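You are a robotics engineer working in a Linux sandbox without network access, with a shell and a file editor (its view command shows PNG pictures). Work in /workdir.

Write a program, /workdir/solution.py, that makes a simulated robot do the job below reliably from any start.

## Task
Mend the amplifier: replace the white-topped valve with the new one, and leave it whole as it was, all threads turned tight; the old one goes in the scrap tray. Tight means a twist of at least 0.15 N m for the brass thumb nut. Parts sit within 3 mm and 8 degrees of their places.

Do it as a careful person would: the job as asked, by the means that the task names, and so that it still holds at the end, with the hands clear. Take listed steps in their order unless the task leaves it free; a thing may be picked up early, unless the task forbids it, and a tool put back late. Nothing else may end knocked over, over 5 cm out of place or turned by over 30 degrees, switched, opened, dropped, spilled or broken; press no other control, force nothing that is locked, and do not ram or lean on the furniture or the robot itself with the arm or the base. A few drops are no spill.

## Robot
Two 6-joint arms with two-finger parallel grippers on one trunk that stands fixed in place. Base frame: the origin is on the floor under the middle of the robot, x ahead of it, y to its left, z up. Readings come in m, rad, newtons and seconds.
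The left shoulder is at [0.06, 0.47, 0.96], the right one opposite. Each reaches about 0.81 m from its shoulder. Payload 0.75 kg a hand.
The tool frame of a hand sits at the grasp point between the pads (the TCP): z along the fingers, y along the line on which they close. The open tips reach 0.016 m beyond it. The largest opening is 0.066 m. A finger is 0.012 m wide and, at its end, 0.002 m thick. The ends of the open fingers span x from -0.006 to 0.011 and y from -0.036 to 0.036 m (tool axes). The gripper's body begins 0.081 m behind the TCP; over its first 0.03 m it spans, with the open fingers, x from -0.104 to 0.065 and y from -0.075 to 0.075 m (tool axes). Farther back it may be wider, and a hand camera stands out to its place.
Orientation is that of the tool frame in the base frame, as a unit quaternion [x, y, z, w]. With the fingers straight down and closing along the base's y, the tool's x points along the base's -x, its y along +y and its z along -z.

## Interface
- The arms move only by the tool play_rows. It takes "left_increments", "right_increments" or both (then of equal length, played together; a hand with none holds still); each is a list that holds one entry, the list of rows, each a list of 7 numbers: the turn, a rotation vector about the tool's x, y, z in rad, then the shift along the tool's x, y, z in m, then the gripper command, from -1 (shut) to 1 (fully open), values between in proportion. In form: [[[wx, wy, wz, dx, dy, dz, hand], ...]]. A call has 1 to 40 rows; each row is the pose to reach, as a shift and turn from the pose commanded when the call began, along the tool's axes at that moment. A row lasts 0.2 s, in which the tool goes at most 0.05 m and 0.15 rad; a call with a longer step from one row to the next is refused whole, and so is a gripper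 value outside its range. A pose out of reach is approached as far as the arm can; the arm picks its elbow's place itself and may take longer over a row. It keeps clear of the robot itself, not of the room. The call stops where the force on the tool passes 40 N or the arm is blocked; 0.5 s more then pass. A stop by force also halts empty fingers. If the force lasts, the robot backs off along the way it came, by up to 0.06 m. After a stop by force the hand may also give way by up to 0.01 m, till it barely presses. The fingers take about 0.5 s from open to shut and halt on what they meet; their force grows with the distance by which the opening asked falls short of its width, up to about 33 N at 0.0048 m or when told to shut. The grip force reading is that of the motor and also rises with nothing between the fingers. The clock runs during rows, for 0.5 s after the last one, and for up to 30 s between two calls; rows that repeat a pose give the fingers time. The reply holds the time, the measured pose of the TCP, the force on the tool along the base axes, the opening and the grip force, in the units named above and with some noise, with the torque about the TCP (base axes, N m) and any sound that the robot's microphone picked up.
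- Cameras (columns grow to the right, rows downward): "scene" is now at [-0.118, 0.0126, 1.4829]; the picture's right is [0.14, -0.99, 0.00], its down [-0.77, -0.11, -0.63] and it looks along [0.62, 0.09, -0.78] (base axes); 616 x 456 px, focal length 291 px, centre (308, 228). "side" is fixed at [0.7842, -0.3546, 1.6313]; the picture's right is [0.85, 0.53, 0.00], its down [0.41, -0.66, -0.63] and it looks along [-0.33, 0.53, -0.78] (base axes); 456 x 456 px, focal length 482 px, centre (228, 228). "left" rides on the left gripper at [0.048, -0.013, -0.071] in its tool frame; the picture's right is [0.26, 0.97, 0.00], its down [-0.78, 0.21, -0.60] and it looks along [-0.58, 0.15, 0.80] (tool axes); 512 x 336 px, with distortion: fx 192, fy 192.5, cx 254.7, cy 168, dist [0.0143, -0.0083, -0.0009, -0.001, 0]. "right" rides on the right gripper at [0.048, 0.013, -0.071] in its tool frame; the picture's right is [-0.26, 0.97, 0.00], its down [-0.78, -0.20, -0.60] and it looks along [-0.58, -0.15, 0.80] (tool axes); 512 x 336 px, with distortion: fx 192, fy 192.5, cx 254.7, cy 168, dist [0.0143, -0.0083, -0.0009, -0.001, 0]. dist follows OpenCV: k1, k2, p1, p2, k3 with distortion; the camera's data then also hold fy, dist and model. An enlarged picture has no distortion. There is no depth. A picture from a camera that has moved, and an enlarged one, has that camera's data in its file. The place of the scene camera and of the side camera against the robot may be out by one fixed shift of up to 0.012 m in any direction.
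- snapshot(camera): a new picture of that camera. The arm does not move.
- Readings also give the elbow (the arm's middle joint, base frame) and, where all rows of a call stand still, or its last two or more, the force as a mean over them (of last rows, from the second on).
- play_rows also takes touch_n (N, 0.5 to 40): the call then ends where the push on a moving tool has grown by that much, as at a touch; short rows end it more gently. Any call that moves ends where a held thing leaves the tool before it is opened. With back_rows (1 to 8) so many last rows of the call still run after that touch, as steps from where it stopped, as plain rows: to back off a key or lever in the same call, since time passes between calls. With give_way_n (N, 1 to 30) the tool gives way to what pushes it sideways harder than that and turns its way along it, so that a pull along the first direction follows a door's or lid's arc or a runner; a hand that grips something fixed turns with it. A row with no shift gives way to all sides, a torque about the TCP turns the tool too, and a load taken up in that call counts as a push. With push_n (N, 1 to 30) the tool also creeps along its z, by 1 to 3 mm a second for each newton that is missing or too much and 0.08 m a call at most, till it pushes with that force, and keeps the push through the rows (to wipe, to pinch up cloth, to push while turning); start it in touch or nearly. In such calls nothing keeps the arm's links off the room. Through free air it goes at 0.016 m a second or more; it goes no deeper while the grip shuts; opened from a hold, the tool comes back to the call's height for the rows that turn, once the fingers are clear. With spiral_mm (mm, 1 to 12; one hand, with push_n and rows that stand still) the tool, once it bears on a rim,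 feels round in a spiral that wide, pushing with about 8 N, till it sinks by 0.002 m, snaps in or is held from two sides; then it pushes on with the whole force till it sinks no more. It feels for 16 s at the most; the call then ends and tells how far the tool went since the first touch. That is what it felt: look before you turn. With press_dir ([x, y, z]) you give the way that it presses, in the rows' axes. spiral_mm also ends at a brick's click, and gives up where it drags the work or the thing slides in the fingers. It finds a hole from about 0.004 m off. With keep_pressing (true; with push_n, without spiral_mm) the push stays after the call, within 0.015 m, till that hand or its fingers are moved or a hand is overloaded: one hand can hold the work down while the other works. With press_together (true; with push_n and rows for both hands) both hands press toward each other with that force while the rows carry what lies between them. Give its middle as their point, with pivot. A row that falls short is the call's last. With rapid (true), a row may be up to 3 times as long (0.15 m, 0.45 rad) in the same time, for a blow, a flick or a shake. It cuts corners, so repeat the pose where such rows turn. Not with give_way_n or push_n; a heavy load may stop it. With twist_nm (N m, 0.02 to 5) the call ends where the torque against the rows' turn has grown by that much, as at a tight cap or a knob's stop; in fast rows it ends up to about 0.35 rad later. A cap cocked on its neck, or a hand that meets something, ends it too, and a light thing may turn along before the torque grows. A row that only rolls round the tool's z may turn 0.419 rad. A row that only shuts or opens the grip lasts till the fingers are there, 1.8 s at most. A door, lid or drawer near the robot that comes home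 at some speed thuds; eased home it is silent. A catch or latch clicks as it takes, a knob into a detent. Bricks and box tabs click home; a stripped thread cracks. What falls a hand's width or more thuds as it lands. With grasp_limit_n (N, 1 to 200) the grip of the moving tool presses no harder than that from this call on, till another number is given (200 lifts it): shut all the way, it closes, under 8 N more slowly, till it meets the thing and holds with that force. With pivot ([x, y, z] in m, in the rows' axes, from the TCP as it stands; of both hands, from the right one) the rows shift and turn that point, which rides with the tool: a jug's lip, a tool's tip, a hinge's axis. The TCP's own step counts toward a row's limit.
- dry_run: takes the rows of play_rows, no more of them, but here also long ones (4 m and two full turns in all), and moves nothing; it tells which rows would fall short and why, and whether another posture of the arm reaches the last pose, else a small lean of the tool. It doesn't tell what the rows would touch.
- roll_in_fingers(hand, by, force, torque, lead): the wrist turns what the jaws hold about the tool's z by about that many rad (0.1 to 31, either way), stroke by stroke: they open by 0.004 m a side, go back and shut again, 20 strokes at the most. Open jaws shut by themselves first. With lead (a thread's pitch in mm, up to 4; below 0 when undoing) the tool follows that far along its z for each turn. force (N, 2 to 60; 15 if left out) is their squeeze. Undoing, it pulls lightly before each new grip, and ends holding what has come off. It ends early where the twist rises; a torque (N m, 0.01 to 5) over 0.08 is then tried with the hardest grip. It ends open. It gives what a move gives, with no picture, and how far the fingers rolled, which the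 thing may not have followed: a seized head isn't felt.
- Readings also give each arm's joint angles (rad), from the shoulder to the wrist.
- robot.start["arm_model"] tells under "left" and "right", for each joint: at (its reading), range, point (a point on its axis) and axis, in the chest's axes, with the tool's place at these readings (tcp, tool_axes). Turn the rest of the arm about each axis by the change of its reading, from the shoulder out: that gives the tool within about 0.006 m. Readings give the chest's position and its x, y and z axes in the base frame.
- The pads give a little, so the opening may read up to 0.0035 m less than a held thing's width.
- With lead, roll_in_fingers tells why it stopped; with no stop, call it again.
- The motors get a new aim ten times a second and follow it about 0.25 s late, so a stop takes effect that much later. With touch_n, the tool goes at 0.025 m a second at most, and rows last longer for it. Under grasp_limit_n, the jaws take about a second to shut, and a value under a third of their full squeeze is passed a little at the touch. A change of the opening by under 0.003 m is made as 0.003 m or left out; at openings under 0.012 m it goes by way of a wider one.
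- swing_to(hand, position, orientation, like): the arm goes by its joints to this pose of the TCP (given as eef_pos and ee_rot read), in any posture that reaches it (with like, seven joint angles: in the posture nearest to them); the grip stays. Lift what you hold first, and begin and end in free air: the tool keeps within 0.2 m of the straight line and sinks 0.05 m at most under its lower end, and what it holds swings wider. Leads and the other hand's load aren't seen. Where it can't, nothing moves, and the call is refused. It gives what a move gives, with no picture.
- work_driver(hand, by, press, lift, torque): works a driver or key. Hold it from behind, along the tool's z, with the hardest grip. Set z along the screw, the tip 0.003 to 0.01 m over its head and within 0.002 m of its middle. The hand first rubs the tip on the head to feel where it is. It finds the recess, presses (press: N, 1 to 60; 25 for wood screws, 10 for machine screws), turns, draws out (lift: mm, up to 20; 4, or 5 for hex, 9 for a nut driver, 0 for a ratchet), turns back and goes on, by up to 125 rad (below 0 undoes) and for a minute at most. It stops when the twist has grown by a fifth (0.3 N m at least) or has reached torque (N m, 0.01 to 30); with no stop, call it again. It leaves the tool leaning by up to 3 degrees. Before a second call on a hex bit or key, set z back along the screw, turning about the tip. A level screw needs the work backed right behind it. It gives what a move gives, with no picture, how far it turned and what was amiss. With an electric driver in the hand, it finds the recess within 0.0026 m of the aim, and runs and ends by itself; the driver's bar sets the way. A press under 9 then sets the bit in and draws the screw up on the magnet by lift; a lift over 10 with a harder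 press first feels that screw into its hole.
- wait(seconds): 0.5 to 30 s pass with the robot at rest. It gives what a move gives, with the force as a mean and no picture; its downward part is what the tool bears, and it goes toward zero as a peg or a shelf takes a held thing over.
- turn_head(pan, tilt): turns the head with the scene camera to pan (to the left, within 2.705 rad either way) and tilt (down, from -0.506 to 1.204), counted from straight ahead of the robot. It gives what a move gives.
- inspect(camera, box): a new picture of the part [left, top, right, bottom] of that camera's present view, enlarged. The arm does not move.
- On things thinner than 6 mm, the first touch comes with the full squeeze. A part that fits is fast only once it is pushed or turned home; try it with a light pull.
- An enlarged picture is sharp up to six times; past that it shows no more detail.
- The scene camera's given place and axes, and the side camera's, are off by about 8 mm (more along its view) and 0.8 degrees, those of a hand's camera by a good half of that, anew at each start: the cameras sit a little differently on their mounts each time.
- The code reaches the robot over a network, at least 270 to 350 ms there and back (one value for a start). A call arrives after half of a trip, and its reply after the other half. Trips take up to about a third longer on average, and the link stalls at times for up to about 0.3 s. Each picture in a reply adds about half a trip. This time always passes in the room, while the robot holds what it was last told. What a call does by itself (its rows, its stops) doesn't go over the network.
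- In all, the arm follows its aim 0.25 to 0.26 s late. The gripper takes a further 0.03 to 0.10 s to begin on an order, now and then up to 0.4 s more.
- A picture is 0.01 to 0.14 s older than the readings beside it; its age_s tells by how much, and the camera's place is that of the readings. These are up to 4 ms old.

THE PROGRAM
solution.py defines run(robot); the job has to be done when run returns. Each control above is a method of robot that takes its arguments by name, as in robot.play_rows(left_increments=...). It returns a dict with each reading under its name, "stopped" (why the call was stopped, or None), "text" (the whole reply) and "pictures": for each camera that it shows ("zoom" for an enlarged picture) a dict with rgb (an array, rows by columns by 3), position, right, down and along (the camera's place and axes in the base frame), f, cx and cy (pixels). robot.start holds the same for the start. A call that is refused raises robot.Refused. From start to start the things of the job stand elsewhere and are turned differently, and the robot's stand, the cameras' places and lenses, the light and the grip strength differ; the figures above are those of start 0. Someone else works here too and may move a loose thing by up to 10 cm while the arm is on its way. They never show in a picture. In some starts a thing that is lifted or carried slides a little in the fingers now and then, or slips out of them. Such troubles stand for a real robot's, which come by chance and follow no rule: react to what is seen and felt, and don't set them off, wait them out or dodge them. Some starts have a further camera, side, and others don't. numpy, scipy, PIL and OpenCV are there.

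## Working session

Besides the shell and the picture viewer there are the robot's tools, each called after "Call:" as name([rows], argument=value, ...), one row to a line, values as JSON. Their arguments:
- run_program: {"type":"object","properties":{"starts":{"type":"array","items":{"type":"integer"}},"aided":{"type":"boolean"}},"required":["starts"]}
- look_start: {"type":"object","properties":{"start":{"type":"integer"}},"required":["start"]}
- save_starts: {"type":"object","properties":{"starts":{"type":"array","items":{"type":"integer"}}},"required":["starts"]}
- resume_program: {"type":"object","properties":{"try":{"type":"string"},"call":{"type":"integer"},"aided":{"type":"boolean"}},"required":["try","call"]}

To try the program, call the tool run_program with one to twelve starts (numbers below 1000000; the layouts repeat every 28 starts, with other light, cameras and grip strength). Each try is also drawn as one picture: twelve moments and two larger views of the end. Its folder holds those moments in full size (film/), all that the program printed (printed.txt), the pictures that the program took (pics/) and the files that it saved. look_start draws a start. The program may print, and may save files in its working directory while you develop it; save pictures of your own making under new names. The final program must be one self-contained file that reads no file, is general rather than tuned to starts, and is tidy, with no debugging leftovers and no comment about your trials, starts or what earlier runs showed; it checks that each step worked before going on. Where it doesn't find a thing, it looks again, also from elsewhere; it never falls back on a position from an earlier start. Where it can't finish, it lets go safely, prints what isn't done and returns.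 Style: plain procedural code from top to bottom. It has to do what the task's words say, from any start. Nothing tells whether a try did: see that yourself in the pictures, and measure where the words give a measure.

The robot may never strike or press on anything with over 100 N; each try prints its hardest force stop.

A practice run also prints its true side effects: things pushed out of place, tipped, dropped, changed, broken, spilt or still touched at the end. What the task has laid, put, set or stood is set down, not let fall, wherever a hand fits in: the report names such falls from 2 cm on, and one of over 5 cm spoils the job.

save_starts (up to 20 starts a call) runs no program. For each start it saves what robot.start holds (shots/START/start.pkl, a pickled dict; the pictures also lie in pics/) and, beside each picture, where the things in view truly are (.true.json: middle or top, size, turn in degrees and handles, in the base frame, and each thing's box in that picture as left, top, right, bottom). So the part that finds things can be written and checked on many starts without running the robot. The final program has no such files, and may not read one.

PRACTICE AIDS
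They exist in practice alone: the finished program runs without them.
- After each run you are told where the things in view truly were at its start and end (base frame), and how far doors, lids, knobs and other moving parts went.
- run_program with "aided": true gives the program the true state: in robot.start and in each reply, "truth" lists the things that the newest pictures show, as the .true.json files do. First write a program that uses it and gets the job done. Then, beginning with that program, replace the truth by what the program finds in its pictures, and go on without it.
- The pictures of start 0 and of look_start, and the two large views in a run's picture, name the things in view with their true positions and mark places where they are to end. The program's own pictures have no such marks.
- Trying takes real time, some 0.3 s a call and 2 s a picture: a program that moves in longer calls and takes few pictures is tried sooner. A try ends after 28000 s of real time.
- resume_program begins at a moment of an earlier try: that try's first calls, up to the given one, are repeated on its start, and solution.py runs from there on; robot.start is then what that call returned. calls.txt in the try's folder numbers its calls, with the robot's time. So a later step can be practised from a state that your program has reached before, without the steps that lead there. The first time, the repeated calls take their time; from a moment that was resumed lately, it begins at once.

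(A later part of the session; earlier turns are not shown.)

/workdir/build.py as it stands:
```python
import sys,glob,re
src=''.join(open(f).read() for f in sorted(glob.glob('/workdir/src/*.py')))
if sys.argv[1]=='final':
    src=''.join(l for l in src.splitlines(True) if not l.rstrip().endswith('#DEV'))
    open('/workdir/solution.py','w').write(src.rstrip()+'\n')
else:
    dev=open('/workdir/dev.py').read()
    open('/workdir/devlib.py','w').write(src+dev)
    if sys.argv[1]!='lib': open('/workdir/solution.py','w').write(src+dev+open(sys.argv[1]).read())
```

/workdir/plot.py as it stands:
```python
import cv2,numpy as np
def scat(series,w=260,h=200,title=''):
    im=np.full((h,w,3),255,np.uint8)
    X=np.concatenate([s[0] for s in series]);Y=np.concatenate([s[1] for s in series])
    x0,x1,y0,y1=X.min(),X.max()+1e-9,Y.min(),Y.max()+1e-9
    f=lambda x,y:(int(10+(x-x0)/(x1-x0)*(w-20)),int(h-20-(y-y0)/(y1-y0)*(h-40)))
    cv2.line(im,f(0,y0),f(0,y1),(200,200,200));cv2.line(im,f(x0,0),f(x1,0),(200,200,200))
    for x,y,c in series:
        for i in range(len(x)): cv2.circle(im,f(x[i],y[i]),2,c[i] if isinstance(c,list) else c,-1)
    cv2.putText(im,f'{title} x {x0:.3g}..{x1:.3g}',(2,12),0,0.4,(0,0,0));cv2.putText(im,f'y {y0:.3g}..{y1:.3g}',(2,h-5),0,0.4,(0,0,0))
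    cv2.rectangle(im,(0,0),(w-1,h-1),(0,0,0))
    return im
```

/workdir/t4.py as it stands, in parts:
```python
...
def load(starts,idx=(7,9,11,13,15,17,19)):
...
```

```bash
cd /workdir && grep -A100 "move" runs/020_start9/log.txt | cut -c1-200 | paste -d' ' - - | sed 's/  */ /g' | cut -c1-260; python3 - <<'E'
import pickle,numpy as np
from plot import *
import inspect,plot
print(inspect.signature(scat))
for s in (3,9,14):
    R=pickle.load(open(f'runs/020_start{s}/rec.pkl','rb'))
    way=np.array([r[0] for r in R]);q=np.array([r[1] for r in R]);lead=np.array([r[2] for r in R]);tau=np.array([r[3] for r in R])
    P=np.array([r[4][:3,3]-.1*r[4][:3,2] for r in R]); rad=np.hypot(P[:,0]-.06,P[:,1]-.47)
    for j in range(6):
        A=np.c_[lead[:,j],np.ones(len(q)),rad-.45]; x=np.linalg.lstsq(A,tau[:,j],rcond=None)[0]
        ok=abs(way[:,j])>.004; sg=np.sign(way[ok,j]); B=np.c_[np.ones(ok.sum()),rad[ok]-.45,sg,sg*(rad[ok]-.45)]; y=np.linalg.lstsq(B,lead[ok,j],rcond=None)[0]; z=np.linalg.lstsq(B,tau[ok,j],rcond=None)[0]
        print(s,j,'kp %.0f res %.2f'%(x[0],np.std(tau[:,j]-A@x)),'| sag,band',np.round(y*1e3,1),'res %.1f'%(np.std(lead[ok,j]-B@y)*1e3),'| tau',np.round(z,2),'res %.2f'%np.std(tau[ok,j]-B@z))
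E
```

```text
[20 t29] move 5 [-0.6 0.2 -0.1 0.5 2.3 -3.8] [21 t29] open l p [ 0.6 84.8 170.6] q6 0.01 lead [-2 -1 -5 3 -3 -6] F [-3.3, 1.3, 1.7] T [0.21, 0.19, 0.03] w 0.036 0.0
[21 t29] seen [ 0.6 84.3 170.9] [ 0.08 -0.11 -0.01] 0.88 [23 t31] shut l p [ 0.7 85. 170.1] q6 0.01 lead [ 0 -21 -11 0 2 -2] F [0.2, 0.1, -1.0] T [0.19, 0.02, 0.02] w 0.0238 22.9
[23 t31] seen [ 0.8 84.4 170.5] [ 0.1 -0.1 0.02] 0.87 [25 t33] open l p [ 1.3 84.7 170.3] q6 0.01 lead [ -2 -22 -7 2 0 -3] F [4.1, -3.9, 0.9] T [0.23, 0.11, 0.02] w 0.0358 0.0
[25 t33] seen [ 1.5 83.9 170.5] [ 0.08 -0.09 -0.02] 0.85 [27 t35] shut l p [ 1.2 84.7 170.4] q6 0.01 lead [ -2 -21 -9 1 -1 -3] F [-7.4, 5.1, -2.7] T [-0.12, -0.42, 0.01] w 0.0238 23.1
[27 t35] seen [ 1.4 83.9 170.6] [ 0.09 -0.09 -0.01] 0.86 [29 t37] open l p [ 1.9 83.9 170.5] q6 0.01 lead [ -1 -23 -7 -2 2 -2] F [4.7, -3.6, 0.8] T [0.18, 0.16, 0.05] w 0.0358 0.0
[29 t37] seen [ 2.1 83.4 170.6] [ 0.09 -0.07 -0. ] 0.88 [31 t40] shut l p [ 1.7 84. 170.5] q6 0.01 lead [ -2 -21 -9 3 -2 -5] F [-8.3, 7.1, -2.9] T [-0.08, -0.43, -0.03] w 0.0238 22.9
[31 t40] seen [ 1.9 83.5 170.6] [ 0.08 -0.07 0.01] 0.87 [33 t42] open l p [ 2.3 83.5 170.5] q6 0.01 lead [ -2 -22 -9 3 3 -4] F [3.3, -3.1, 0.1] T [0.19, 0.16, 0.01] w 0.0358 0.1
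[33 t42] seen [ 2.4 83. 170.7] [ 0.08 -0.07 -0.01] 0.87 [36 t46] pull 0.005 l p [ 2.1 83.6 170.7] q6 0.01 lead [ -2 -24 -21 4 13 -8] F [-7.7, 7.7, -14.4] T [-0.29, -0.24, -0.01] w 0.0238 22.6
[36 t46] seen [ 2.5 83.1 170.8] [ 0.07 -0.09 0.02] 0.87 [38 t48] pull 0.01 l p [ 1.8 84.1 172. ] q6 0.01 lead [ -2 -30 -23 5 13 -8] F [-11.1, 10.4, -17.2] T [-0.26, -0.3, 0.0] w 0.0238 23.2
[38 t48] seen [ 2.3 83.2 172.2] [ 0.09 -0.1 0.03] 0.87 [40 t50] pull 0.015 l p [ 1.4 84.2 175.7] q6 0.01 lead [ -3 -33 -23 4 9 -10] F [-12.3, 11.6, -18.5] T [-0.23, -0.3, 0.09] w 0.0238 22.7
[40 t50] seen [ 1.8 83.6 175.8] [ 0.1 -0.1 0.02] 0.87 [42 t52] pull 0.02 l p [ 1.5 84.3 179.5] q6 0.01 lead [ -2 -37 -20 4 4 -10] F [-12.0, 10.6, -18.2] T [-0.19, -0.24, 0.02] w 0.0237 22.5
[42 t52] seen [ 1.7 83.7 179.7] [ 0.1 -0.12 0.02] 0.88 [43 t54] SAID left stopped in row 3 (left hand): the held thing left the tool; the commanded pose is now the measured one :: stopped in row 3 (left hand): the held thing left the tool; the commanded p
[44 t54] pull 0.025 l p [ 3.4 81.5 186.7] q6 0.00 lead [0 0 0 0 0 0] F [6.4, -5.9, 3.2] T [0.21, 0.13, 0.01] w 0.0 0.1 [44 t54] seen [ 3.7 80.6 187.1] [ 0.07 -0.06 0.01] 0.92
[46 t56] pull 0.0 l p [ 3.9 81.2 182. ] q6 0.00 lead [ -2 -11 13 -1 -15 0] F [9.7, -8.9, 6.4] T [0.16, 0.36, 0.01] w 0.0 0.3 [46 t56] seen [ 4.8 80.4 179.6] [-0.15 -0.45 -0. ] 0.90
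[48 t58] pull -0.01 l p [ 3.9 81.3 182. ] q6 0.00 lead [ -3 9 15 0 -18 3] F [4.2, -5.4, 13.9] T [0.22, 0.53, 0.01] w 0.0 0.4 [48 t58] seen [ 4.6 80.5 179.6] [-0.17 -0.46 -0.02] 0.90
[50 t60] pull -0.02 l p [ 4.2 81.2 182. ] q6 0.01 lead [ -3 32 11 0 -14 3] F [1.3, -2.1, 20.2] T [0.19, 0.54, 0.01] w 0.0 0.1 [50 t60] seen [ 4. 80.7 182.2] [ 0.09 -0.08 0.01] 0.90
[52 t62] pull 0 l p [ 2.8 82.5 187. ] q6 0.00 lead [-2 12 -6 0 1 0] F [-11.1, 8.6, -4.4] T [-0.22, -0.14, 0.01] w 0.0 0.1 [52 t62] seen [ 3.9 81.8 184.6] [-0.19 -0.46 -0. ] 0.89
(series, w=260, h=200, title='')
3 0 kp -19 res 0.38 | sag,band [ 3.  -7.6  1.2  0.4] res 3.7 | tau [-0.07 -0.83 -0.21 -0.43] res 0.34
3 1 kp 47 res 1.28 | sag,band [  3.1 -45.8  19.   26.7] res 4.5 | tau [0.55 4.52 0.98 5.15] res 1.15
3 2 kp -276 res 3.14 | sag,band [-17.1  49.   10.6  -1.9] res 6.5 | tau [ 0.56  2.13 -4.59 -4.84] res 0.96
3 3 kp -6 res 0.13 | sag,band [-14.6   1.4   6.4  -9.5] res 5.3 | tau [ 0.01  0.32 -0.06  0.36] res 0.13
3 4 kp 68 res 3.10 | sag,band [ 25.3 -57.4   3.3 -13. ] res 4.2 | tau [ 0.67  7.96  1.38 10.89] res 2.75
3 5 kp -2 res 0.03 | sag,band [  1.2 -22.6   4.1  -1.7] res 5.3 | tau [ 0.    0.06 -0.02  0.01] res 0.02
9 0 kp -45 res 0.36 | sag,band [-0.3  4.5  2.  -0.8] res 3.3 | tau [-0.11 -0.95 -0.32 -0.56] res 0.28
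9 1 kp 19 res 1.08 | sag,band [ -3.6 -59.4  19.3  28.9] res 3.5 | tau [0.54 3.36 0.64 4.39] res 0.74
9 2 kp -239 res 2.91 | sag,band [-0.9 13.   6.3 -5.9] res 6.2 | tau [-0.17 -3.63 -3.41 -1.56] res 1.72
9 3 kp -9 res 0.16 | sag,band [ 0.2 -9.4  3.9 -8.2] res 4.0 | tau [-0.06 -0.35  0.    0.24] res 0.14
9 4 kp 47 res 2.54 | sag,band [ -3.9 -20.5   2.6  -8.2] res 4.2 | tau [0.51 6.42 1.01 8.47] res 2.31
9 5 kp -4 res 0.03 | sag,band [ 0.8  5.7  4.8 -1.9] res 4.4 | tau [ 0.   -0.   -0.03  0.02] res 0.02
14 0 kp -12 res 0.27 | sag,band [ 0.5  3.2  0.9 -2.5] res 4.3 | tau [ 0.05  0.36 -0.17 -0.28] res 0.21
14 1 kp 24 res 1.11 | sag,band [ -6.5 -81.7  18.2  25.2] res 5.8 | tau [1.18 9.92 0.47 1.98] res 1.01
14 2 kp -190 res 2.93 | sag,band [ 3.8 41.9  9.  13.3] res 9.6 | tau [ 0.27  0.57 -4.15 -5.64] res 1.20
14 3 kp -9 res 0.14 | sag,band [-0.8  5.7  4.4 -3.9] res 2.8 | tau [ 0.03  0.25 -0.07  0.2 ] res 0.14
14 4 kp 55 res 2.53 | sag,band [ -6.1 -27.6   3.4   0.1] res 6.6 | tau [ 1.08 10.34  1.19  8.87] res 2.12
14 5 kp -3 res 0.03 | sag,band [ 0.   4.3  4.9 -4. ] res 5.5 | tau [ 0.   -0.02 -0.03  0.01] res 0.03
```

```bash
cd /workdir && ls && wc -l src/*.py dev.py build.py && cat src/a_base.py
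```

```text
ampviews.pkl
ana.py
ba.py
build.py
dev.py
devlib.py
e1.py
e2.py
e3.py
eng.py
exp.py
lay.pkl
lib0.py
lib1.py
mont.py
mounts.pkl
pics
plot.py
runs
shots
show.py
solution.py
src
start0
t1.py
t2.py
t3.py
t4.py
t5.py
t6.py
v
  181 src/a_base.py
  166 src/b_vision.py
  301 src/c_motion.py
   44 dev.py
    9 build.py
  701 total
"""Replaces the white-topped valve of the amplifier.

The left hand works on the amplifier; the right hand serves the scrap tray and fetches the new valve.
Things are located by fitting outlines of simple shape models to the hand cameras' pictures. Every look
at the amplifier also refines an estimate of the arms' joint errors, so all poses below are true ones.
Poses are 4x4 matrices, lengths are in metres.
"""
import cv2
import numpy as np
from scipy.spatial import ConvexHull
from scipy.spatial.transform import Rotation

inv, norm = np.linalg.inv, np.linalg.norm
UP = np.array([0.0, 0.0, 1.0])
DOWN = np.diag([-1.0, 1.0, -1.0])
JOINTS = [0, 1, 3, 4, 5, 6]
ROLL_LIMIT = 2.85
WRIST_REACH = 0.57
FINGER_TIP = 0.016

# Heights over the bench top, and places along the bar, in the amplifier's frame (x back, y along the bar).
BENCH_HEIGHT = 0.78
BOARD_TOP = 0.012
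CHASSIS_TOP = 0.062
VALVE_SEAT = 0.055
BAR_TOP = 0.152
STUD_Y = 0.085
SOCKET_Y = 0.032

BAR_THICKNESS = 0.008
NUT_HEIGHT = 0.014
VALVE_LENGTH = 0.094

# Colour changes from the outside to the inside of an outline.
RED, YELLOW, BRIGHT, DARK = (1, -1, 0), (1, 1, -2), (1, 1, 1), (-1, -1, -1)

world = {}


class Trouble(Exception):
    """A step that could not be done."""


# ---------------------------------------------------------------- geometry

def rotation(vector):
    return Rotation.from_rotvec(vector).as_matrix()


def rotation_vector(matrix):
    return Rotation.from_matrix(matrix).as_rotvec()


def frame(position=(0, 0, 0), axes=np.eye(3)):
    pose = np.eye(4)
    pose[:3, :3], pose[:3, 3] = axes, position
    return pose


def spin(angle):
    return frame(axes=rotation(UP * angle))


def apply(pose, points):
    return np.asarray(points, float) @ pose[:3, :3].T + pose[:3, 3]


def raised(pose, height):
    return frame(UP * height) @ pose


def turned_about(pose, vector, centre):
    axes = rotation(vector)
    return frame(centre - axes @ centre, axes) @ pose


def difference(goal, pose):
    """The shift and the turn that take pose to goal."""
    return np.r_[goal[:3, 3] - pose[:3, 3], rotation_vector(goal[:3, :3] @ pose[:3, :3].T)]


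def between(start, goal, share):
    step = difference(goal, start) * share
    return frame(start[:3, 3] + step[:3], rotation(step[3:]) @ start[:3, :3])


def unit(vector):
    return np.asarray(vector, float) / max(norm(vector), 1e-12)


def tilt_between(a, b):
    """The smallest turn that takes direction a to direction b."""
    return unit(np.cross(a, b)) * np.arctan2(norm(np.cross(a, b)), np.dot(a, b))


def heading(direction):
    return np.arctan2(direction[1], direction[0])


def wrap(angle):
    return (angle + np.pi) % (2 * np.pi) - np.pi


def on_amplifier(x=0.0, y=0.0, z=0.0):
    return world["amplifier"] @ frame((x, y, z))


# ---------------------------------------------------------------- shape models

def part(points, cue=None, solid=True, weight=1.0, above=-np.inf):
    """A convex piece of a model. Solid pieces hide others; weight 0 leaves its own outline unused."""
    points = np.array(points, float)
    return {"points": points, "cue": np.zeros(3) if cue is None else unit(cue), "weight": weight, "above": above,
            "faces": np.unique(ConvexHull(points).equations.round(6), axis=0) if solid else None}


def lathe(profile, x=0.0, y=0.0):
    angles = np.arange(40) * 2 * np.pi / 40
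    return np.vstack([np.c_[x + r * np.cos(angles), y + r * np.sin(angles), np.full(40, z)] for r, z in profile])


def slab(xs, ys, zs, radius=0.0):
    (x0, x1), (y0, y1) = sorted(xs), sorted(ys)
    corners = [(x1 - radius, y1 - radius), (x0 + radius, y1 - radius),
               (x0 + radius, y0 + radius), (x1 - radius, y0 + radius)]
    arc = np.linspace(0, np.pi / 2, 6 if radius else 1)
    return np.array([(x + radius * np.cos(a + k * np.pi / 2), y + radius * np.sin(a + k * np.pi / 2), z)
                     for z in zs for k, (x, y) in enumerate(corners) for a in arc])


def placed(pose, model):
    """The model's pieces, carried into the frame in which pose is given."""
    return [dict(p, points=apply(pose, p["points"]), faces=None if p["faces"] is None else p["faces"] @ inv(pose))
            for p in model]


def screens(model):
    return [dict(p, weight=0) for p in model if p["faces"] is not None]


def finger_tips(opening):
    sections = [((-0.0013, 0.0086), (0.0, 0.0018), FINGER_TIP), ((-0.0154, 0.0166), (0.0038, 0.0194), -0.024)]
    return [part([(x, side * (opening / 2 + y), z) for xs, ys, z in sections for x in xs for y in ys],
                 DARK, above=-0.023) for side in (-1, 1)]


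def whole_fingers(opening):
    sections = [((-0.0015, 0.009), (0.0, 0.002), FINGER_TIP), ((-0.028, 0.03), (0.005, 0.05), -0.055)]
    return [part([(x, side * (opening / 2 + y), z) for xs, ys, z in sections for x in xs for y in ys], weight=0)
            for side in (-1, 1)]


# The nut's and the bar's origins lie in the middle of their top faces, a valve's at the end of its spigot.
NUT = [part(lathe([(0.01205, 0)]), (1, 2, -1), solid=False, weight=2),
       part(lathe([(0.00324, 0)]), DARK, solid=False, weight=2),
       part(lathe([(0.0125, -0.0005), (0.0125, -0.012)]), weight=0)]
BAR = [part(slab((-0.019, 0.019), (-0.098, 0.098), (-BAR_THICKNESS, 0), 0.006), RED),
       *(part(lathe([(0.0133, 0)], 0, y), (-1, 1, 0), solid=False) for y in (-SOCKET_Y, SOCKET_Y))]
VALVE = [part(lathe([(0.016, 0.012), (0.016, 0.028)]), DARK),
         part(lathe([(0.0145, 0.028), (0.0145, 0.082), (0.012, 0.089), (0.007, 0.093), (0.001, 0.094)]), DARK)]
CHASSIS = [part(slab((-0.0352, 0.1143), (-0.125, 0.125), [CHASSIS_TOP]), solid=False),
           part(lathe([(0.0137, 0.1098)], 0.0845), BRIGHT, solid=False, weight=0.5),
           part(lathe([(0.0137, 0.109), (0.0137, CHASSIS_TOP)], 0.0845), weight=0),
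           part(slab((0.065, 0.095), (0.04, 0.11), [0.1213]), solid=False, weight=0.5),
           part(slab((0.065, 0.095), (-0.04, -0.11), [0.1213]), solid=False, weight=0.5),
           *(part(slab((0.055, 0.105), (side * 0.04, side * 0.11), (CHASSIS_TOP, 0.12)), weight=0) for side in (-1, 1)),
           *(part(lathe([(0.0179, CHASSIS_TOP), (0.0179, 0.0718)], 0, y), BRIGHT) for y in (-SOCKET_Y, SOCKET_Y))]


def amplifier_model():
    """The amplifier with the parts that are on it now."""
    model = list(CHASSIS)
    for side in world["valves"]:
        model += screens(placed(frame((0, side * SOCKET_Y, VALVE_SEAT)), VALVE))
    if world["bar on"]:
        model += placed(frame((0, 0, BAR_TOP)), BAR)
    for side in world["nuts"]:
        model += placed(frame((0, side * STUD_Y, BAR_TOP + NUT_HEIGHT)), NUT)
    return model
```

```bash
cd /workdir && cat src/b_vision.py
```

```text
# ---------------------------------------------------------------- fitting models to pictures

def project(camera, points):
    local = apply(inv(camera["pose"]), points)
    return local[..., :2] / np.maximum(local[..., 2:], 1e-3) * camera["f"] + camera["centre"]


def sample(image, pixels):
    pixels = pixels.astype(np.float32)
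    return cv2.remap(image, pixels[..., 0], pixels[..., 1], cv2.INTER_LINEAR, borderMode=cv2.BORDER_REPLICATE)


def hidden(camera, points, pieces):
    """Which of the points lie behind one of the solid pieces."""
    eye = camera["pose"][:3, 3]
    rays = points - eye
    last = 1 - 0.002 / norm(rays, axis=1)
    result = np.zeros(len(points), bool)
    for faces in (p["faces"] for p in pieces if p["faces"] is not None):
        rate = rays @ faces[:, :3].T
        crossing = (0.0007 - faces[:, 3] - faces[:, :3] @ eye) / np.where(np.abs(rate) < 1e-12, 1e-12, rate)
        enter = np.where(rate < 0, crossing, 0).max(axis=1).clip(0)
        result |= enter < np.minimum(np.where(rate >= 0, crossing, 1).min(axis=1), last)
    return result


def outline(camera, pose, model, step=4.0):
    """Visible outline points of a model: world places, outward normals in the picture, cues and weights."""
    height, width = camera["image"].shape[:2]
    pieces, rows = placed(pose, model), [np.zeros((0, 9))]
    for piece in pieces:
        corners = piece["points"]
        depth = apply(inv(camera["pose"]), corners)[:, 2]
        if not piece["weight"] or depth.min() < 0.004:
            continue
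        pixels = project(camera, corners)
        hull = cv2.convexHull(pixels.astype(np.float32), returnPoints=False)[:, 0]
        sides = pixels[np.roll(hull, -1)] - pixels[hull]
        lengths = norm(sides, axis=1) + 1e-9
        run_up = np.r_[0, np.cumsum(lengths)]
        stations = np.arange(step / 2, run_up[-1], step)
        k = np.searchsorted(run_up, stations) - 1
        a, b, share = hull[k], np.roll(hull, -1)[k], (stations - run_up[k]) / lengths[k]
        share = share * depth[a] / (share * depth[a] + (1 - share) * depth[b])
        points = corners[a] + (corners[b] - corners[a]) * share[:, None]
        spots = project(camera, points)
        keep = (spots > 3).all(axis=1) & (spots < (width - 4, height - 4)).all(axis=1)
        keep &= apply(inv(pose), points)[:, 2] > piece["above"]
        keep[keep] = ~hidden(camera, points[keep], [p for p in pieces if p is not piece] + camera["screens"])
        normals = np.c_[sides[k, 1], -sides[k, 0]] / lengths[k, None]
        rows.append(np.c_[points, normals, np.tile(np.r_[piece["cue"], piece["weight"]], (len(k), 1))][keep])
    rows = np.vstack(rows)
    return rows[:, :3], rows[:, 3:5], rows[:, 5:8], rows[:, 8]


def contrast(change, cues):
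    return np.where(cues.any(axis=1)[:, None], np.einsum("nsc,nc->ns", change, cues), norm(change, axis=2))


def find_edges(camera, pixels, normals, cues, reach):
    """For each outline point, how far along its normal the picture's edge lies, and how clear it is."""
    steps = np.arange(-reach - 1.5, reach + 1.6, 0.5)
    along = np.c_[-normals[:, 1], normals[:, 0]]
    profile = sum(sample(camera["image"], (pixels + k * along)[:, None] + steps[:, None] * normals[:, None])
                  for k in (-1.2, 0, 1.2)) / 3
    edge = contrast(profile[:, :-4] - profile[:, 4:], cues)
    before, middle, after, steps = edge[:, :-2], edge[:, 1:-1], edge[:, 2:], steps[3:-3]
    peaks = (middle >= before) & (middle > after)
    best = (peaks * np.sqrt(middle.clip(0)) * np.exp(-0.5 * (steps / reach) ** 2)).argmax(axis=1)
    a, b, c, found = (values[np.arange(len(best)), best] for values in (before, middle, after, peaks))
    offset = steps[best] + 0.25 * np.clip((a - c) / np.minimum(a - 2 * b + c, -1e-6), -1, 1)
    return offset, np.clip((b - 3) / 15, 0, 1) * found


def fit(cameras, pose, model, spread, about=(0, 0, 0), reaches=(10, 7, 5, 3, 2, 2)):
    """Moves a model onto the pictures' edges, held to its first pose by spread (3 shifts and 3 turns).

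    Returns the pose and the share of the outline that lies on an edge.
    """
    first, prior, quality = pose, np.diag(np.asarray(spread, float) ** -2), 0.0
    for reach in reaches:
        views = []
        for camera in cameras:
            points, normals, cues, weights = outline(camera, pose, model)
            if len(points) >= 12:
                pixels = project(camera, points)
                offset, clarity = find_edges(camera, pixels, normals, cues, reach)
                views.append((camera, apply(inv(pose), points), normals, pixels + offset[:, None] * normals,
                              clarity, weights))
        if not views:
            return first, 0.0
        for round_ in range(5):
            centre = apply(pose, about)
            matrix, vector, hits = prior.copy(), prior @ difference(first @ frame(about), pose @ frame(about)), []
            for camera, local, normals, targets, clarity, weights in views:
                points = apply(pose, local)
                seen = apply(inv(camera["pose"]), points)
                error = ((targets - project(camera, points)) * normals).sum(axis=1)
                slope = np.c_[normals, -(normals * seen[:, :2]).sum(axis=1) / seen[:, 2]] * camera["f"] / seen[:, 2:]
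                slope = slope @ camera["pose"][:3, :3].T
                jacobian = np.c_[slope, np.cross(points - centre, slope)]
                trust = clarity * weights / (1 + (error / max(0.5, reach * 0.5 * 0.7 ** round_)) ** 2) ** 2
                matrix += jacobian.T @ (jacobian * trust[:, None])
                vector += jacobian.T @ (trust * error)
                hits.append(clarity * (np.abs(error) < 1))
            step = np.linalg.solve(matrix, vector)
            pose, quality = frame(step[:3]) @ turned_about(pose, step[3:], centre), np.concatenate(hits).mean()
    show(cameras, pose, model, quality)  #DEV
    return pose, quality


def slide(camera, pose, model, reach):
    """Shifts a model across the picture, by up to reach pixels, to where it fits best; returns pose and score."""
    points, normals, cues, weights = outline(camera, pose, model, 6.0)
    if len(points) < 8:
        return pose, 0.0
    pixels, image = project(camera, points), cv2.GaussianBlur(camera["image"], (0, 0), 1.5)
    shifts = np.mgrid[-reach:reach + 1:2, -reach:reach + 1:2].reshape(2, -1).T
    change = sample(image, (pixels - 2 * normals)[:, None] + shifts) - sample(image, (pixels + 2 * normals)[:, None] + shifts)
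    scores = weights @ np.tanh(contrast(change, cues) / np.where(cues.any(axis=1), 30, 60)[:, None]) / weights.sum()
    depth = np.median(apply(inv(camera["pose"]), points)[:, 2])
    return frame(camera["pose"][:3, :2] @ shifts[scores.argmax()] * depth / camera["f"]) @ pose, scores.max()


def overhead(camera, centre, size, pixel):
    """The picture, redrawn as a far camera straight above centre would see the level plane through centre."""
    count = int(size / pixel)
    grid = (np.mgrid[:count, :count].transpose(1, 2, 0) - count // 2) * pixel
    plane = (centre + np.stack([-grid[..., 1], grid[..., 0], 0 * grid[..., 0]], axis=-1))
    pixels = project(camera, plane)
    valid = (pixels > 1).all(axis=2) & (pixels < np.array(camera["image"].shape[1::-1]) - 2).all(axis=2)
    valid[valid] = ~hidden(camera, plane[valid], camera["screens"])
    return {"image": sample(camera["image"], pixels), "pose": frame(centre + 10 * UP, DOWN), "f": 10 / pixel,
            "centre": np.full(2, count // 2), "screens": [], "valid": valid, "plane": plane}


def candidates(camera, model, postures, centre, size, cue, count=4, pixel=0.0015):
    """The likeliest poses of a thing that lies, in one of the postures, within a square around centre."""
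    top = overhead(camera, np.asarray(centre, float), size, pixel)
    shade = cv2.GaussianBlur(top["image"] @ unit(cue).astype(np.float32), (0, 0), 1.2)
    slope = np.stack(np.gradient(shade)[::-1], axis=-1)
    valid = cv2.erode(top["valid"].astype(np.uint8), np.ones((7, 7), np.uint8))
    slope = (slope * (valid / (norm(slope, axis=2) + 3))[..., None]).astype(np.float32)
    scores = []
    for posture in postures:
        points, normals, cues, _ = outline(top, frame(centre) @ posture, model, 1.0)
        offsets = np.round(project(top, points) - top["centre"]).astype(int)
        half = np.abs(offsets).max()
        kernel = np.zeros((2 * half + 1, 2 * half + 1, 2), np.float32)
        np.add.at(kernel, (offsets[:, 1] + half, offsets[:, 0] + half), -normals * np.sign(cues @ cue)[:, None])
        scores.append(sum(cv2.filter2D(slope[..., k], -1, kernel[..., k], borderType=cv2.BORDER_CONSTANT)
                          for k in (0, 1)) / len(points))
    best, which, found = np.max(scores, axis=0), np.argmax(scores, axis=0), []
    for _ in range(count):
        spot = np.unravel_index(best.argmax(), best.shape)
        if best[spot] > 0.15:
            found.append(frame(top["plane"][spot]) @ postures[which[spot]])
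            log('candidate', np.round(best[spot], 2), top["plane"][spot])  #DEV
        best[norm(top["plane"] - top["plane"][spot], axis=2) < 0.015] = 0
    return found


def colour_at(camera, points):
    return np.median(sample(camera["image"], project(camera, points)[None])[0], axis=0)
```

```bash
cd /workdir && cat src/c_motion.py
```

```text
# ---------------------------------------------------------------- the arms

def kinematics(arm, joints):
    """The tool pose that the robot reads at these joint angles, and its Jacobian."""
    pose, axes, points = world["chest"], [], []
    for angle, (at, axis, point) in zip(joints, arm["joints"]):
        axes.append(pose[:3, :3] @ axis)
        points.append(apply(pose, point))
        pose = pose @ turned_about(np.eye(4), axis * (angle - at), point)
    pose = pose @ arm["tool"]
    return pose, np.c_[np.cross(axes, pose[:3, 3] - np.array(points)), axes].T


def joints_for(arm, pose, joints):
    for _ in range(80):
        reached, jacobian = kinematics(arm, joints)
        error = difference(pose, reached)
        if norm(error) < 1e-5:
            return joints
        step = np.linalg.solve(jacobian.T @ jacobian + 1e-6 * np.eye(6), jacobian.T @ error)
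        joints = joints + step * min(1, 0.3 / np.abs(step).max())
    raise Trouble(f"a pose is out of the {arm['name']} arm's reach")


def reading(arm, name):
    return world["reply"][f"{arm['name']}_{name}"]


def read_pose(arm):
    return frame(reading(arm, "eef_pos"), Rotation.from_quat(reading(arm, "ee_rot")).as_matrix())


def read_joints(arm):
    return joints_for(arm, read_pose(arm), np.array(reading(arm, "joint angles"))[JOINTS])


def true_pose(arm, joints=None):
    error = world["errors"][arm["errors"]]
    return frame(error[6:]) @ kinematics(arm, (read_joints(arm) if joints is None else joints) + error[:6])[0]


def true_joints_for(arm, pose, joints):
    error = world["errors"][arm["errors"]]
    return joints_for(arm, frame(-error[6:]) @ pose, joints + error[:6]) - error[:6]


def picture_pose(picture):
    axes = np.array([picture["right"], picture["down"], picture["along"]]).T
    return frame(picture["position"], Rotation.from_matrix(axes).as_matrix())


def set_up(robot):
    """Reads the arms' build. The errors are the amplifier's place and turn, then 6 joints and a shift an arm."""
    start = robot.start
    world.update({"robot": robot, "reply": start, "errors": np.zeros(22), "doubt": np.zeros((22, 22)),
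                  "chest": frame(start["chest position"]), "valves": {-1, 1}, "nuts": {-1, 1}, "bar on": True})
    world["doubt"][:4, :4] = np.diag([0.03, 0.03, 0.03, 0.2]) ** 2
    for name, errors in (("left", slice(4, 13)), ("right", slice(13, 22))):
        model = start["arm_model"][name]
        arm = world[name] = {
            "name": name, "errors": errors, "grip": 1.0, "held": None,
            "joints": [(model["at"][j], unit(model["axis"][j]), np.array(model["point"][j])) for j in JOINTS],
            "ranges": np.array(model["range"])[JOINTS], "shoulder": apply(world["chest"], model["point"][1]),
            "tool": frame(model["tcp"], Rotation.from_matrix(np.array(model["tool_axes"]).T).as_matrix()),
            "sag": np.array([0, -0.02, -0.006, 0, 0, 0])}
        arm["given mount"] = arm["mount"] = inv(read_pose(arm)) @ picture_pose(start["pictures"][name])
        arm["aim"], jacobian = kinematics(arm, read_joints(arm) + arm["sag"])
        at_tip = np.c_[jacobian[:3], np.eye(3)] / 0.005
        spread = np.array([0.025, 0.01, 0.01, 0.05, 0.035, 0.04, 0.004, 0.004, 0.003])
        world["doubt"][errors, errors] = inv(np.diag(spread ** -2) + at_tip.T @ at_tip)


def play(arm, aims, **options):
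    """Plays commanded poses as rows; returns why the call was cut short, or None."""
    rows, last = [], np.zeros(3)
    for aim in aims:
        step = inv(arm["aim"]) @ aim
        turn = rotation_vector(step[:3, :3])
        last = min((turn + unit(turn) * 2 * np.pi * k for k in (-1, 0, 1)), key=lambda v: norm(v - last))
        rows.append([float(value) for value in (*last, *step[:3, 3], arm["grip"])])
    reply = world["reply"] = world["robot"].play_rows(**{arm["name"] + "_increments": [rows]}, **options)
    stop = reply["stopped"] or ("out of reach" if "out of reach" in reply["text"] else None)
    arm["aim"] = read_pose(arm) if stop else aims[-1]
    said(arm, stop)  #DEV
    return stop


def slack(arm):
    """How far each joint's command has to lead it, beyond its sag, before friction lets it move."""
    pose = read_pose(arm)
    radius = norm((apply(pose, (0, 0, -0.1)) - arm["shoulder"])[:2])
    return np.array([0.0025, 0.017 + (radius - 0.39) * 0.035, 0.007, 0.002, 0.003, 0.003])


def follow(arm, path, free=True):
    """Leads the joints along a path. In free air, what is left over at its end tells how the joints sag."""
    lead, band, aims = joints_for(arm, arm["aim"], path[0]) - path[0], slack(arm), [arm["aim"]]
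    travel = np.abs(path[-1] - path[0])
    least = np.where(travel > 0.0015, np.minimum(0.0015, 0.3 * travel / len(path)), 0.0015)
    for before, after in zip(path, path[1:]):
        way = np.sign(after - before) * (np.abs(after - before) > least)
        lead = np.where(way != 0, arm["sag"] + way * band, np.clip(lead, arm["sag"] - band / 2, arm["sag"] + band / 2))
        last, aim = aims[-1], kinematics(arm, after + lead)[0]
        step = difference(aim, last)
        count = int(max(norm(step[:3]) / 0.048, norm(step[3:]) / 0.145)) + 1
        aims += [between(last, aim, (k + 1) / count) for k in range(count)]
    aims = aims[1:] + aims[-1:]
    for first in range(0, len(aims), 40):
        stop = play(arm, aims[first:first + 40])
        if stop:
            return stop
    if free:
        joints = read_joints(arm)
        lead = joints_for(arm, arm["aim"], joints) - joints
        moved = (joints - path[0]) * way > 0.003
        arm["sag"] = np.where(moved, arm["sag"] + 0.7 * (lead - way * band - arm["sag"]),
                              np.clip(arm["sag"], lead - band, lead + band))
    return None


def route(arm, goal, stride=0.04, joints=None):
    """Joint angles along the straight way to a pose; the wrist rolls the way round that its range allows."""
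    path = [read_joints(arm) if joints is None else joints]
    start = true_pose(arm, path[0])
    tilt = tilt_between(start[:3, 2], goal[:3, 2])
    unrolled = frame(goal[:3, 3], rotation(tilt) @ start[:3, :3])
    count = int(max(norm(goal[:3, 3] - start[:3, 3]) / stride, norm(tilt) / 0.12)) + 1
    for k in range(count):
        path.append(true_joints_for(arm, between(start, unrolled, (k + 1) / count), path[-1]))
    path = np.array(path)
    roll_left = rotation_vector(unrolled[:3, :3].T @ goal[:3, :3])[2]
    path[:, 5] = np.linspace(path[0, 5], wrap(path[-1, 5] - roll_left), len(path))
    if ((path[1:] < arm["ranges"][:, 0] + 0.03) | (path[1:] > arm["ranges"][:, 1] - 0.03)).any():
        raise Trouble(f"a pose is beyond the {arm['name']} arm's joints")
    return path


def move(arm, goal, stride=0.04, within=None, height_within=0.0015):
    """Goes to a pose through free air; with within, it is corrected until it is that near sideways."""
    for _ in range(3):
        stop = follow(arm, route(arm, goal, stride))
        if not stop:
            break
    else:
        raise Trouble(f"the {arm['name']} arm was stopped: {stop}")
    for _ in range(6 if within else 0):
        error = difference(goal, true_pose(arm))
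        if norm(error[:2]) < within and abs(error[2]) < height_within and norm(error[3:]) < 0.02:
            break
        joints, care = read_joints(arm), np.diag([1, 1, 1, 0.05, 0.05, 0.05])
        system = np.vstack([care @ kinematics(arm, joints)[1], np.diag([0.01, 0.03, 0.08, 0.03, 0.01, 0.003])])
        follow(arm, [joints, joints + np.linalg.lstsq(system, np.r_[care @ error, np.zeros(6)], rcond=None)[0]])
    if within: log('move', _, np.round(difference(goal, true_pose(arm)) * 1e3, 1))  #DEV


def nudge(arm, shift, stride=0.004):
    """Shifts a hand that may be touching something, and returns how far it got along that way."""
    start = true_pose(arm)
    follow(arm, route(arm, frame(shift) @ start, stride), free=False)
    return difference(true_pose(arm), start)[:3] @ unit(shift)


def relaxed_aim(arm):
    return kinematics(arm, read_joints(arm) + arm["sag"])[0]


def open_hand(arm, opening):
    arm["grip"], arm["held"] = float(np.clip(opening / 0.033 - 1, -1, 1)), None
    play(arm, [relaxed_aim(arm)] * 3)


def shut_hand(arm, force):
    """Shuts the fingers and returns how far apart they stay."""
    arm["grip"] = -1.0
    play(arm, [relaxed_aim(arm)] * 5, grasp_limit_n=force)
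    return reading(arm, "width")


def roll(arm, angle, step=0.4, **options):
    """Rolls the wrist about the tool's z, which is clockwise seen from above."""
    count = int(abs(angle) / step) + 1
    return play(arm, [arm["aim"] @ spin(angle * min(k + 1, count) / count) for k in range(count + 1)], **options)


def roll_to(arm, joint_angle, **options):
    return roll(arm, joints_for(arm, arm["aim"], read_joints(arm))[5] - joint_angle, **options)


def outward(arm, point):
    return unit((point - arm["shoulder"]) * (1, 1, 0))


def reaching(arm, point, yaw=None, reach=WRIST_REACH):
    """The tool at a point, fingers down and leaning outward as far as the arm's reach demands.

    At yaw 0 the camera is on the robot's side; with no yaw it is on the shoulder's side.
    """
    point = np.asarray(point, float)
    out = outward(arm, point)
    for lean in np.radians(np.arange(61)):
        axes = rotation(np.cross(out, UP) * lean) @ rotation(UP * (heading(out) if yaw is None else yaw)) @ DOWN
        if norm(point - 0.2 * axes[:, 2] - arm["shoulder"]) <= reach:
            break
    return frame(point, axes)


# ---------------------------------------------------------------- looking with the hands

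def photograph(arm, target=None, width=300):
    """A picture from a hand's camera: the whole view, or a part of that width around a point."""
    box = [0, 0, 512, 336]
    if target is not None:
        whole = {"pose": true_pose(arm) @ arm["mount"], "f": 192.0, "centre": np.array([256, 168])}
        half = np.array([width, width * 336 / 512]) / 2
        middle = np.clip(project(whole, np.asarray(target, float)), half, (512, 336) - half)
        box = [int(value) for value in (*(middle - half), *(middle + half))]
    picture = world["robot"].inspect(camera=arm["name"], box=box)
    truth(picture)  #DEV
    picture = picture["pictures"]["zoom"]
    joints = joints_for(arm, picture_pose(picture) @ inv(arm["given mount"]), read_joints(arm))
    tool = true_pose(arm, joints)
    return {"image": picture["rgb"].astype(np.float32), "pose": tool @ arm["mount"], "f": picture["f"],
            "centre": np.array([picture["cx"], picture["cy"]]), "joints": joints, "tool": tool,
            "screens": placed(tool, whole_fingers(reading(arm, "width")))}


def calibrate_camera(arm):
    """Finds how the camera sits on the hand from its view of the open fingers, against changing backgrounds."""
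    brightest, model = 0, finger_tips(reading(arm, "width"))
    for turn in (0, -0.7, -0.7, -0.7, 2.8, 0.7):
        if turn:
            roll(arm, turn)
        camera = photograph(arm, apply(true_pose(arm), (0, 0.003, 0)), 280)
        brightest = np.maximum(brightest, camera["image"])
        camera.update(image=brightest, pose=arm["given mount"], screens=[])
        guesses = [slide(camera, frame(camera["pose"][:3, 2] * depth), model, 40)
                   for depth in np.arange(-0.018, 0.0181, 0.003)]
        pose, quality = fit([camera], max(guesses, key=lambda g: g[1])[0], model, [0.005] * 3 + [0.006] * 3)
        log('fingers', arm['name'], quality, pose[:3, 3] * 1e3, np.degrees(rotation_vector(pose[:3, :3])))  #DEV
        if quality > 0.95 or (turn == 0.7 and quality > 0.7):
            arm["mount"] = inv(pose) @ arm["given mount"]
            return
    raise Trouble(f"the {arm['name']} camera does not show its fingers clearly")


def correct_errors(arm, camera, seen):
    """One Kalman step on the amplifier's place and the arm's errors, from where the arm saw the amplifier."""
    tool, amplifier, errors, doubt = camera["tool"], world["amplifier"], world["errors"], world["doubt"]
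    effect = np.zeros((6, 22))
    effect[:3, :3] = -np.eye(3)
    effect[:, 3] = -np.r_[np.cross(UP, tool[:3, 3] - amplifier[:3, 3]), UP]
    effect[:, arm["errors"]] = np.c_[kinematics(arm, camera["joints"])[1], np.eye(6)[:, :3]]
    doubt[arm["errors"], arm["errors"]] += np.diag([0.002] * 6 + [0.0006] * 3) ** 2
    noise = np.diag([0.0002] * 3 + [0.003] * 3) ** 2
    gain = doubt @ effect.T @ inv(effect @ doubt @ effect.T + noise)
    surprise = difference(amplifier @ inv(seen) @ tool, tool)
    log('surprise', np.round(surprise[:3] * 1e3, 1), np.round(np.degrees(surprise[3:]), 2))  #DEV
    step = gain @ surprise
    errors += step
    doubt -= gain @ effect @ doubt
    world["amplifier"] = frame(step[:3]) @ amplifier @ spin(step[3])
    camera_shift = true_pose(arm, camera["joints"]) @ inv(tool)
    camera.update(tool=camera_shift @ tool, pose=camera_shift @ camera["pose"],
                  screens=placed(camera_shift, camera["screens"]))


def sight_amplifier(arm, camera, reach=16):
    """Corrects the arm's errors from a picture of the amplifier; returns whether that showed it well enough."""
    model, spread = amplifier_model(), [0.01] * 3 + [0.06] * 3
    middle = apply(inv(world["amplifier"]), camera["tool"][:3, 3])
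    best, best_quality = None, 0.6
    for guess in (world["amplifier"], slide(camera, world["amplifier"], model, reach)[0]):
        pose, quality = fit([camera], guess, model, spread, middle)
        if quality > best_quality:
            best, best_quality = pose, quality
        if quality > 0.85:
            break
    log('amp', np.round(best_quality, 2))  #DEV
    if best is not None:
        correct_errors(arm, camera, best)
    return best is not None


def find_amplifier(arm):
    """Looks for the red bar from one place after another, and fits the whole amplifier there."""
    model, postures = amplifier_model(), [spin(a) for a in np.radians(np.arange(-90, 90, 4))]
    for x, y in ((0.36, 0.12), (0.44, 0.14), (0.3, 0.05), (0.42, 0.3), (0.36, -0.04)):
        move(arm, reaching(arm, (x, y, BENCH_HEIGHT + 0.33), 0))
        camera = photograph(arm)
        guesses = candidates(camera, BAR, postures, (x + 0.03, y, BENCH_HEIGHT + BAR_TOP), 0.6, RED, 2)
        fits = [fit([camera], raised(guess, -BAR_TOP) @ spin(flip), model, [0.02] * 3 + [0.08] * 3, (0, 0, BAR_TOP))
                for guess in guesses for flip in (0, np.pi)]
        pose, quality = max(fits, key=lambda f: f[1], default=(None, 0))
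        if quality > 0.6:
            level = turned_about(pose, tilt_between(pose[:3, 2], UP), camera["tool"][:3, 3])
            world["amplifier"] = level
            correct_errors(arm, camera, pose)
            return
    raise Trouble("the amplifier was not found")
```

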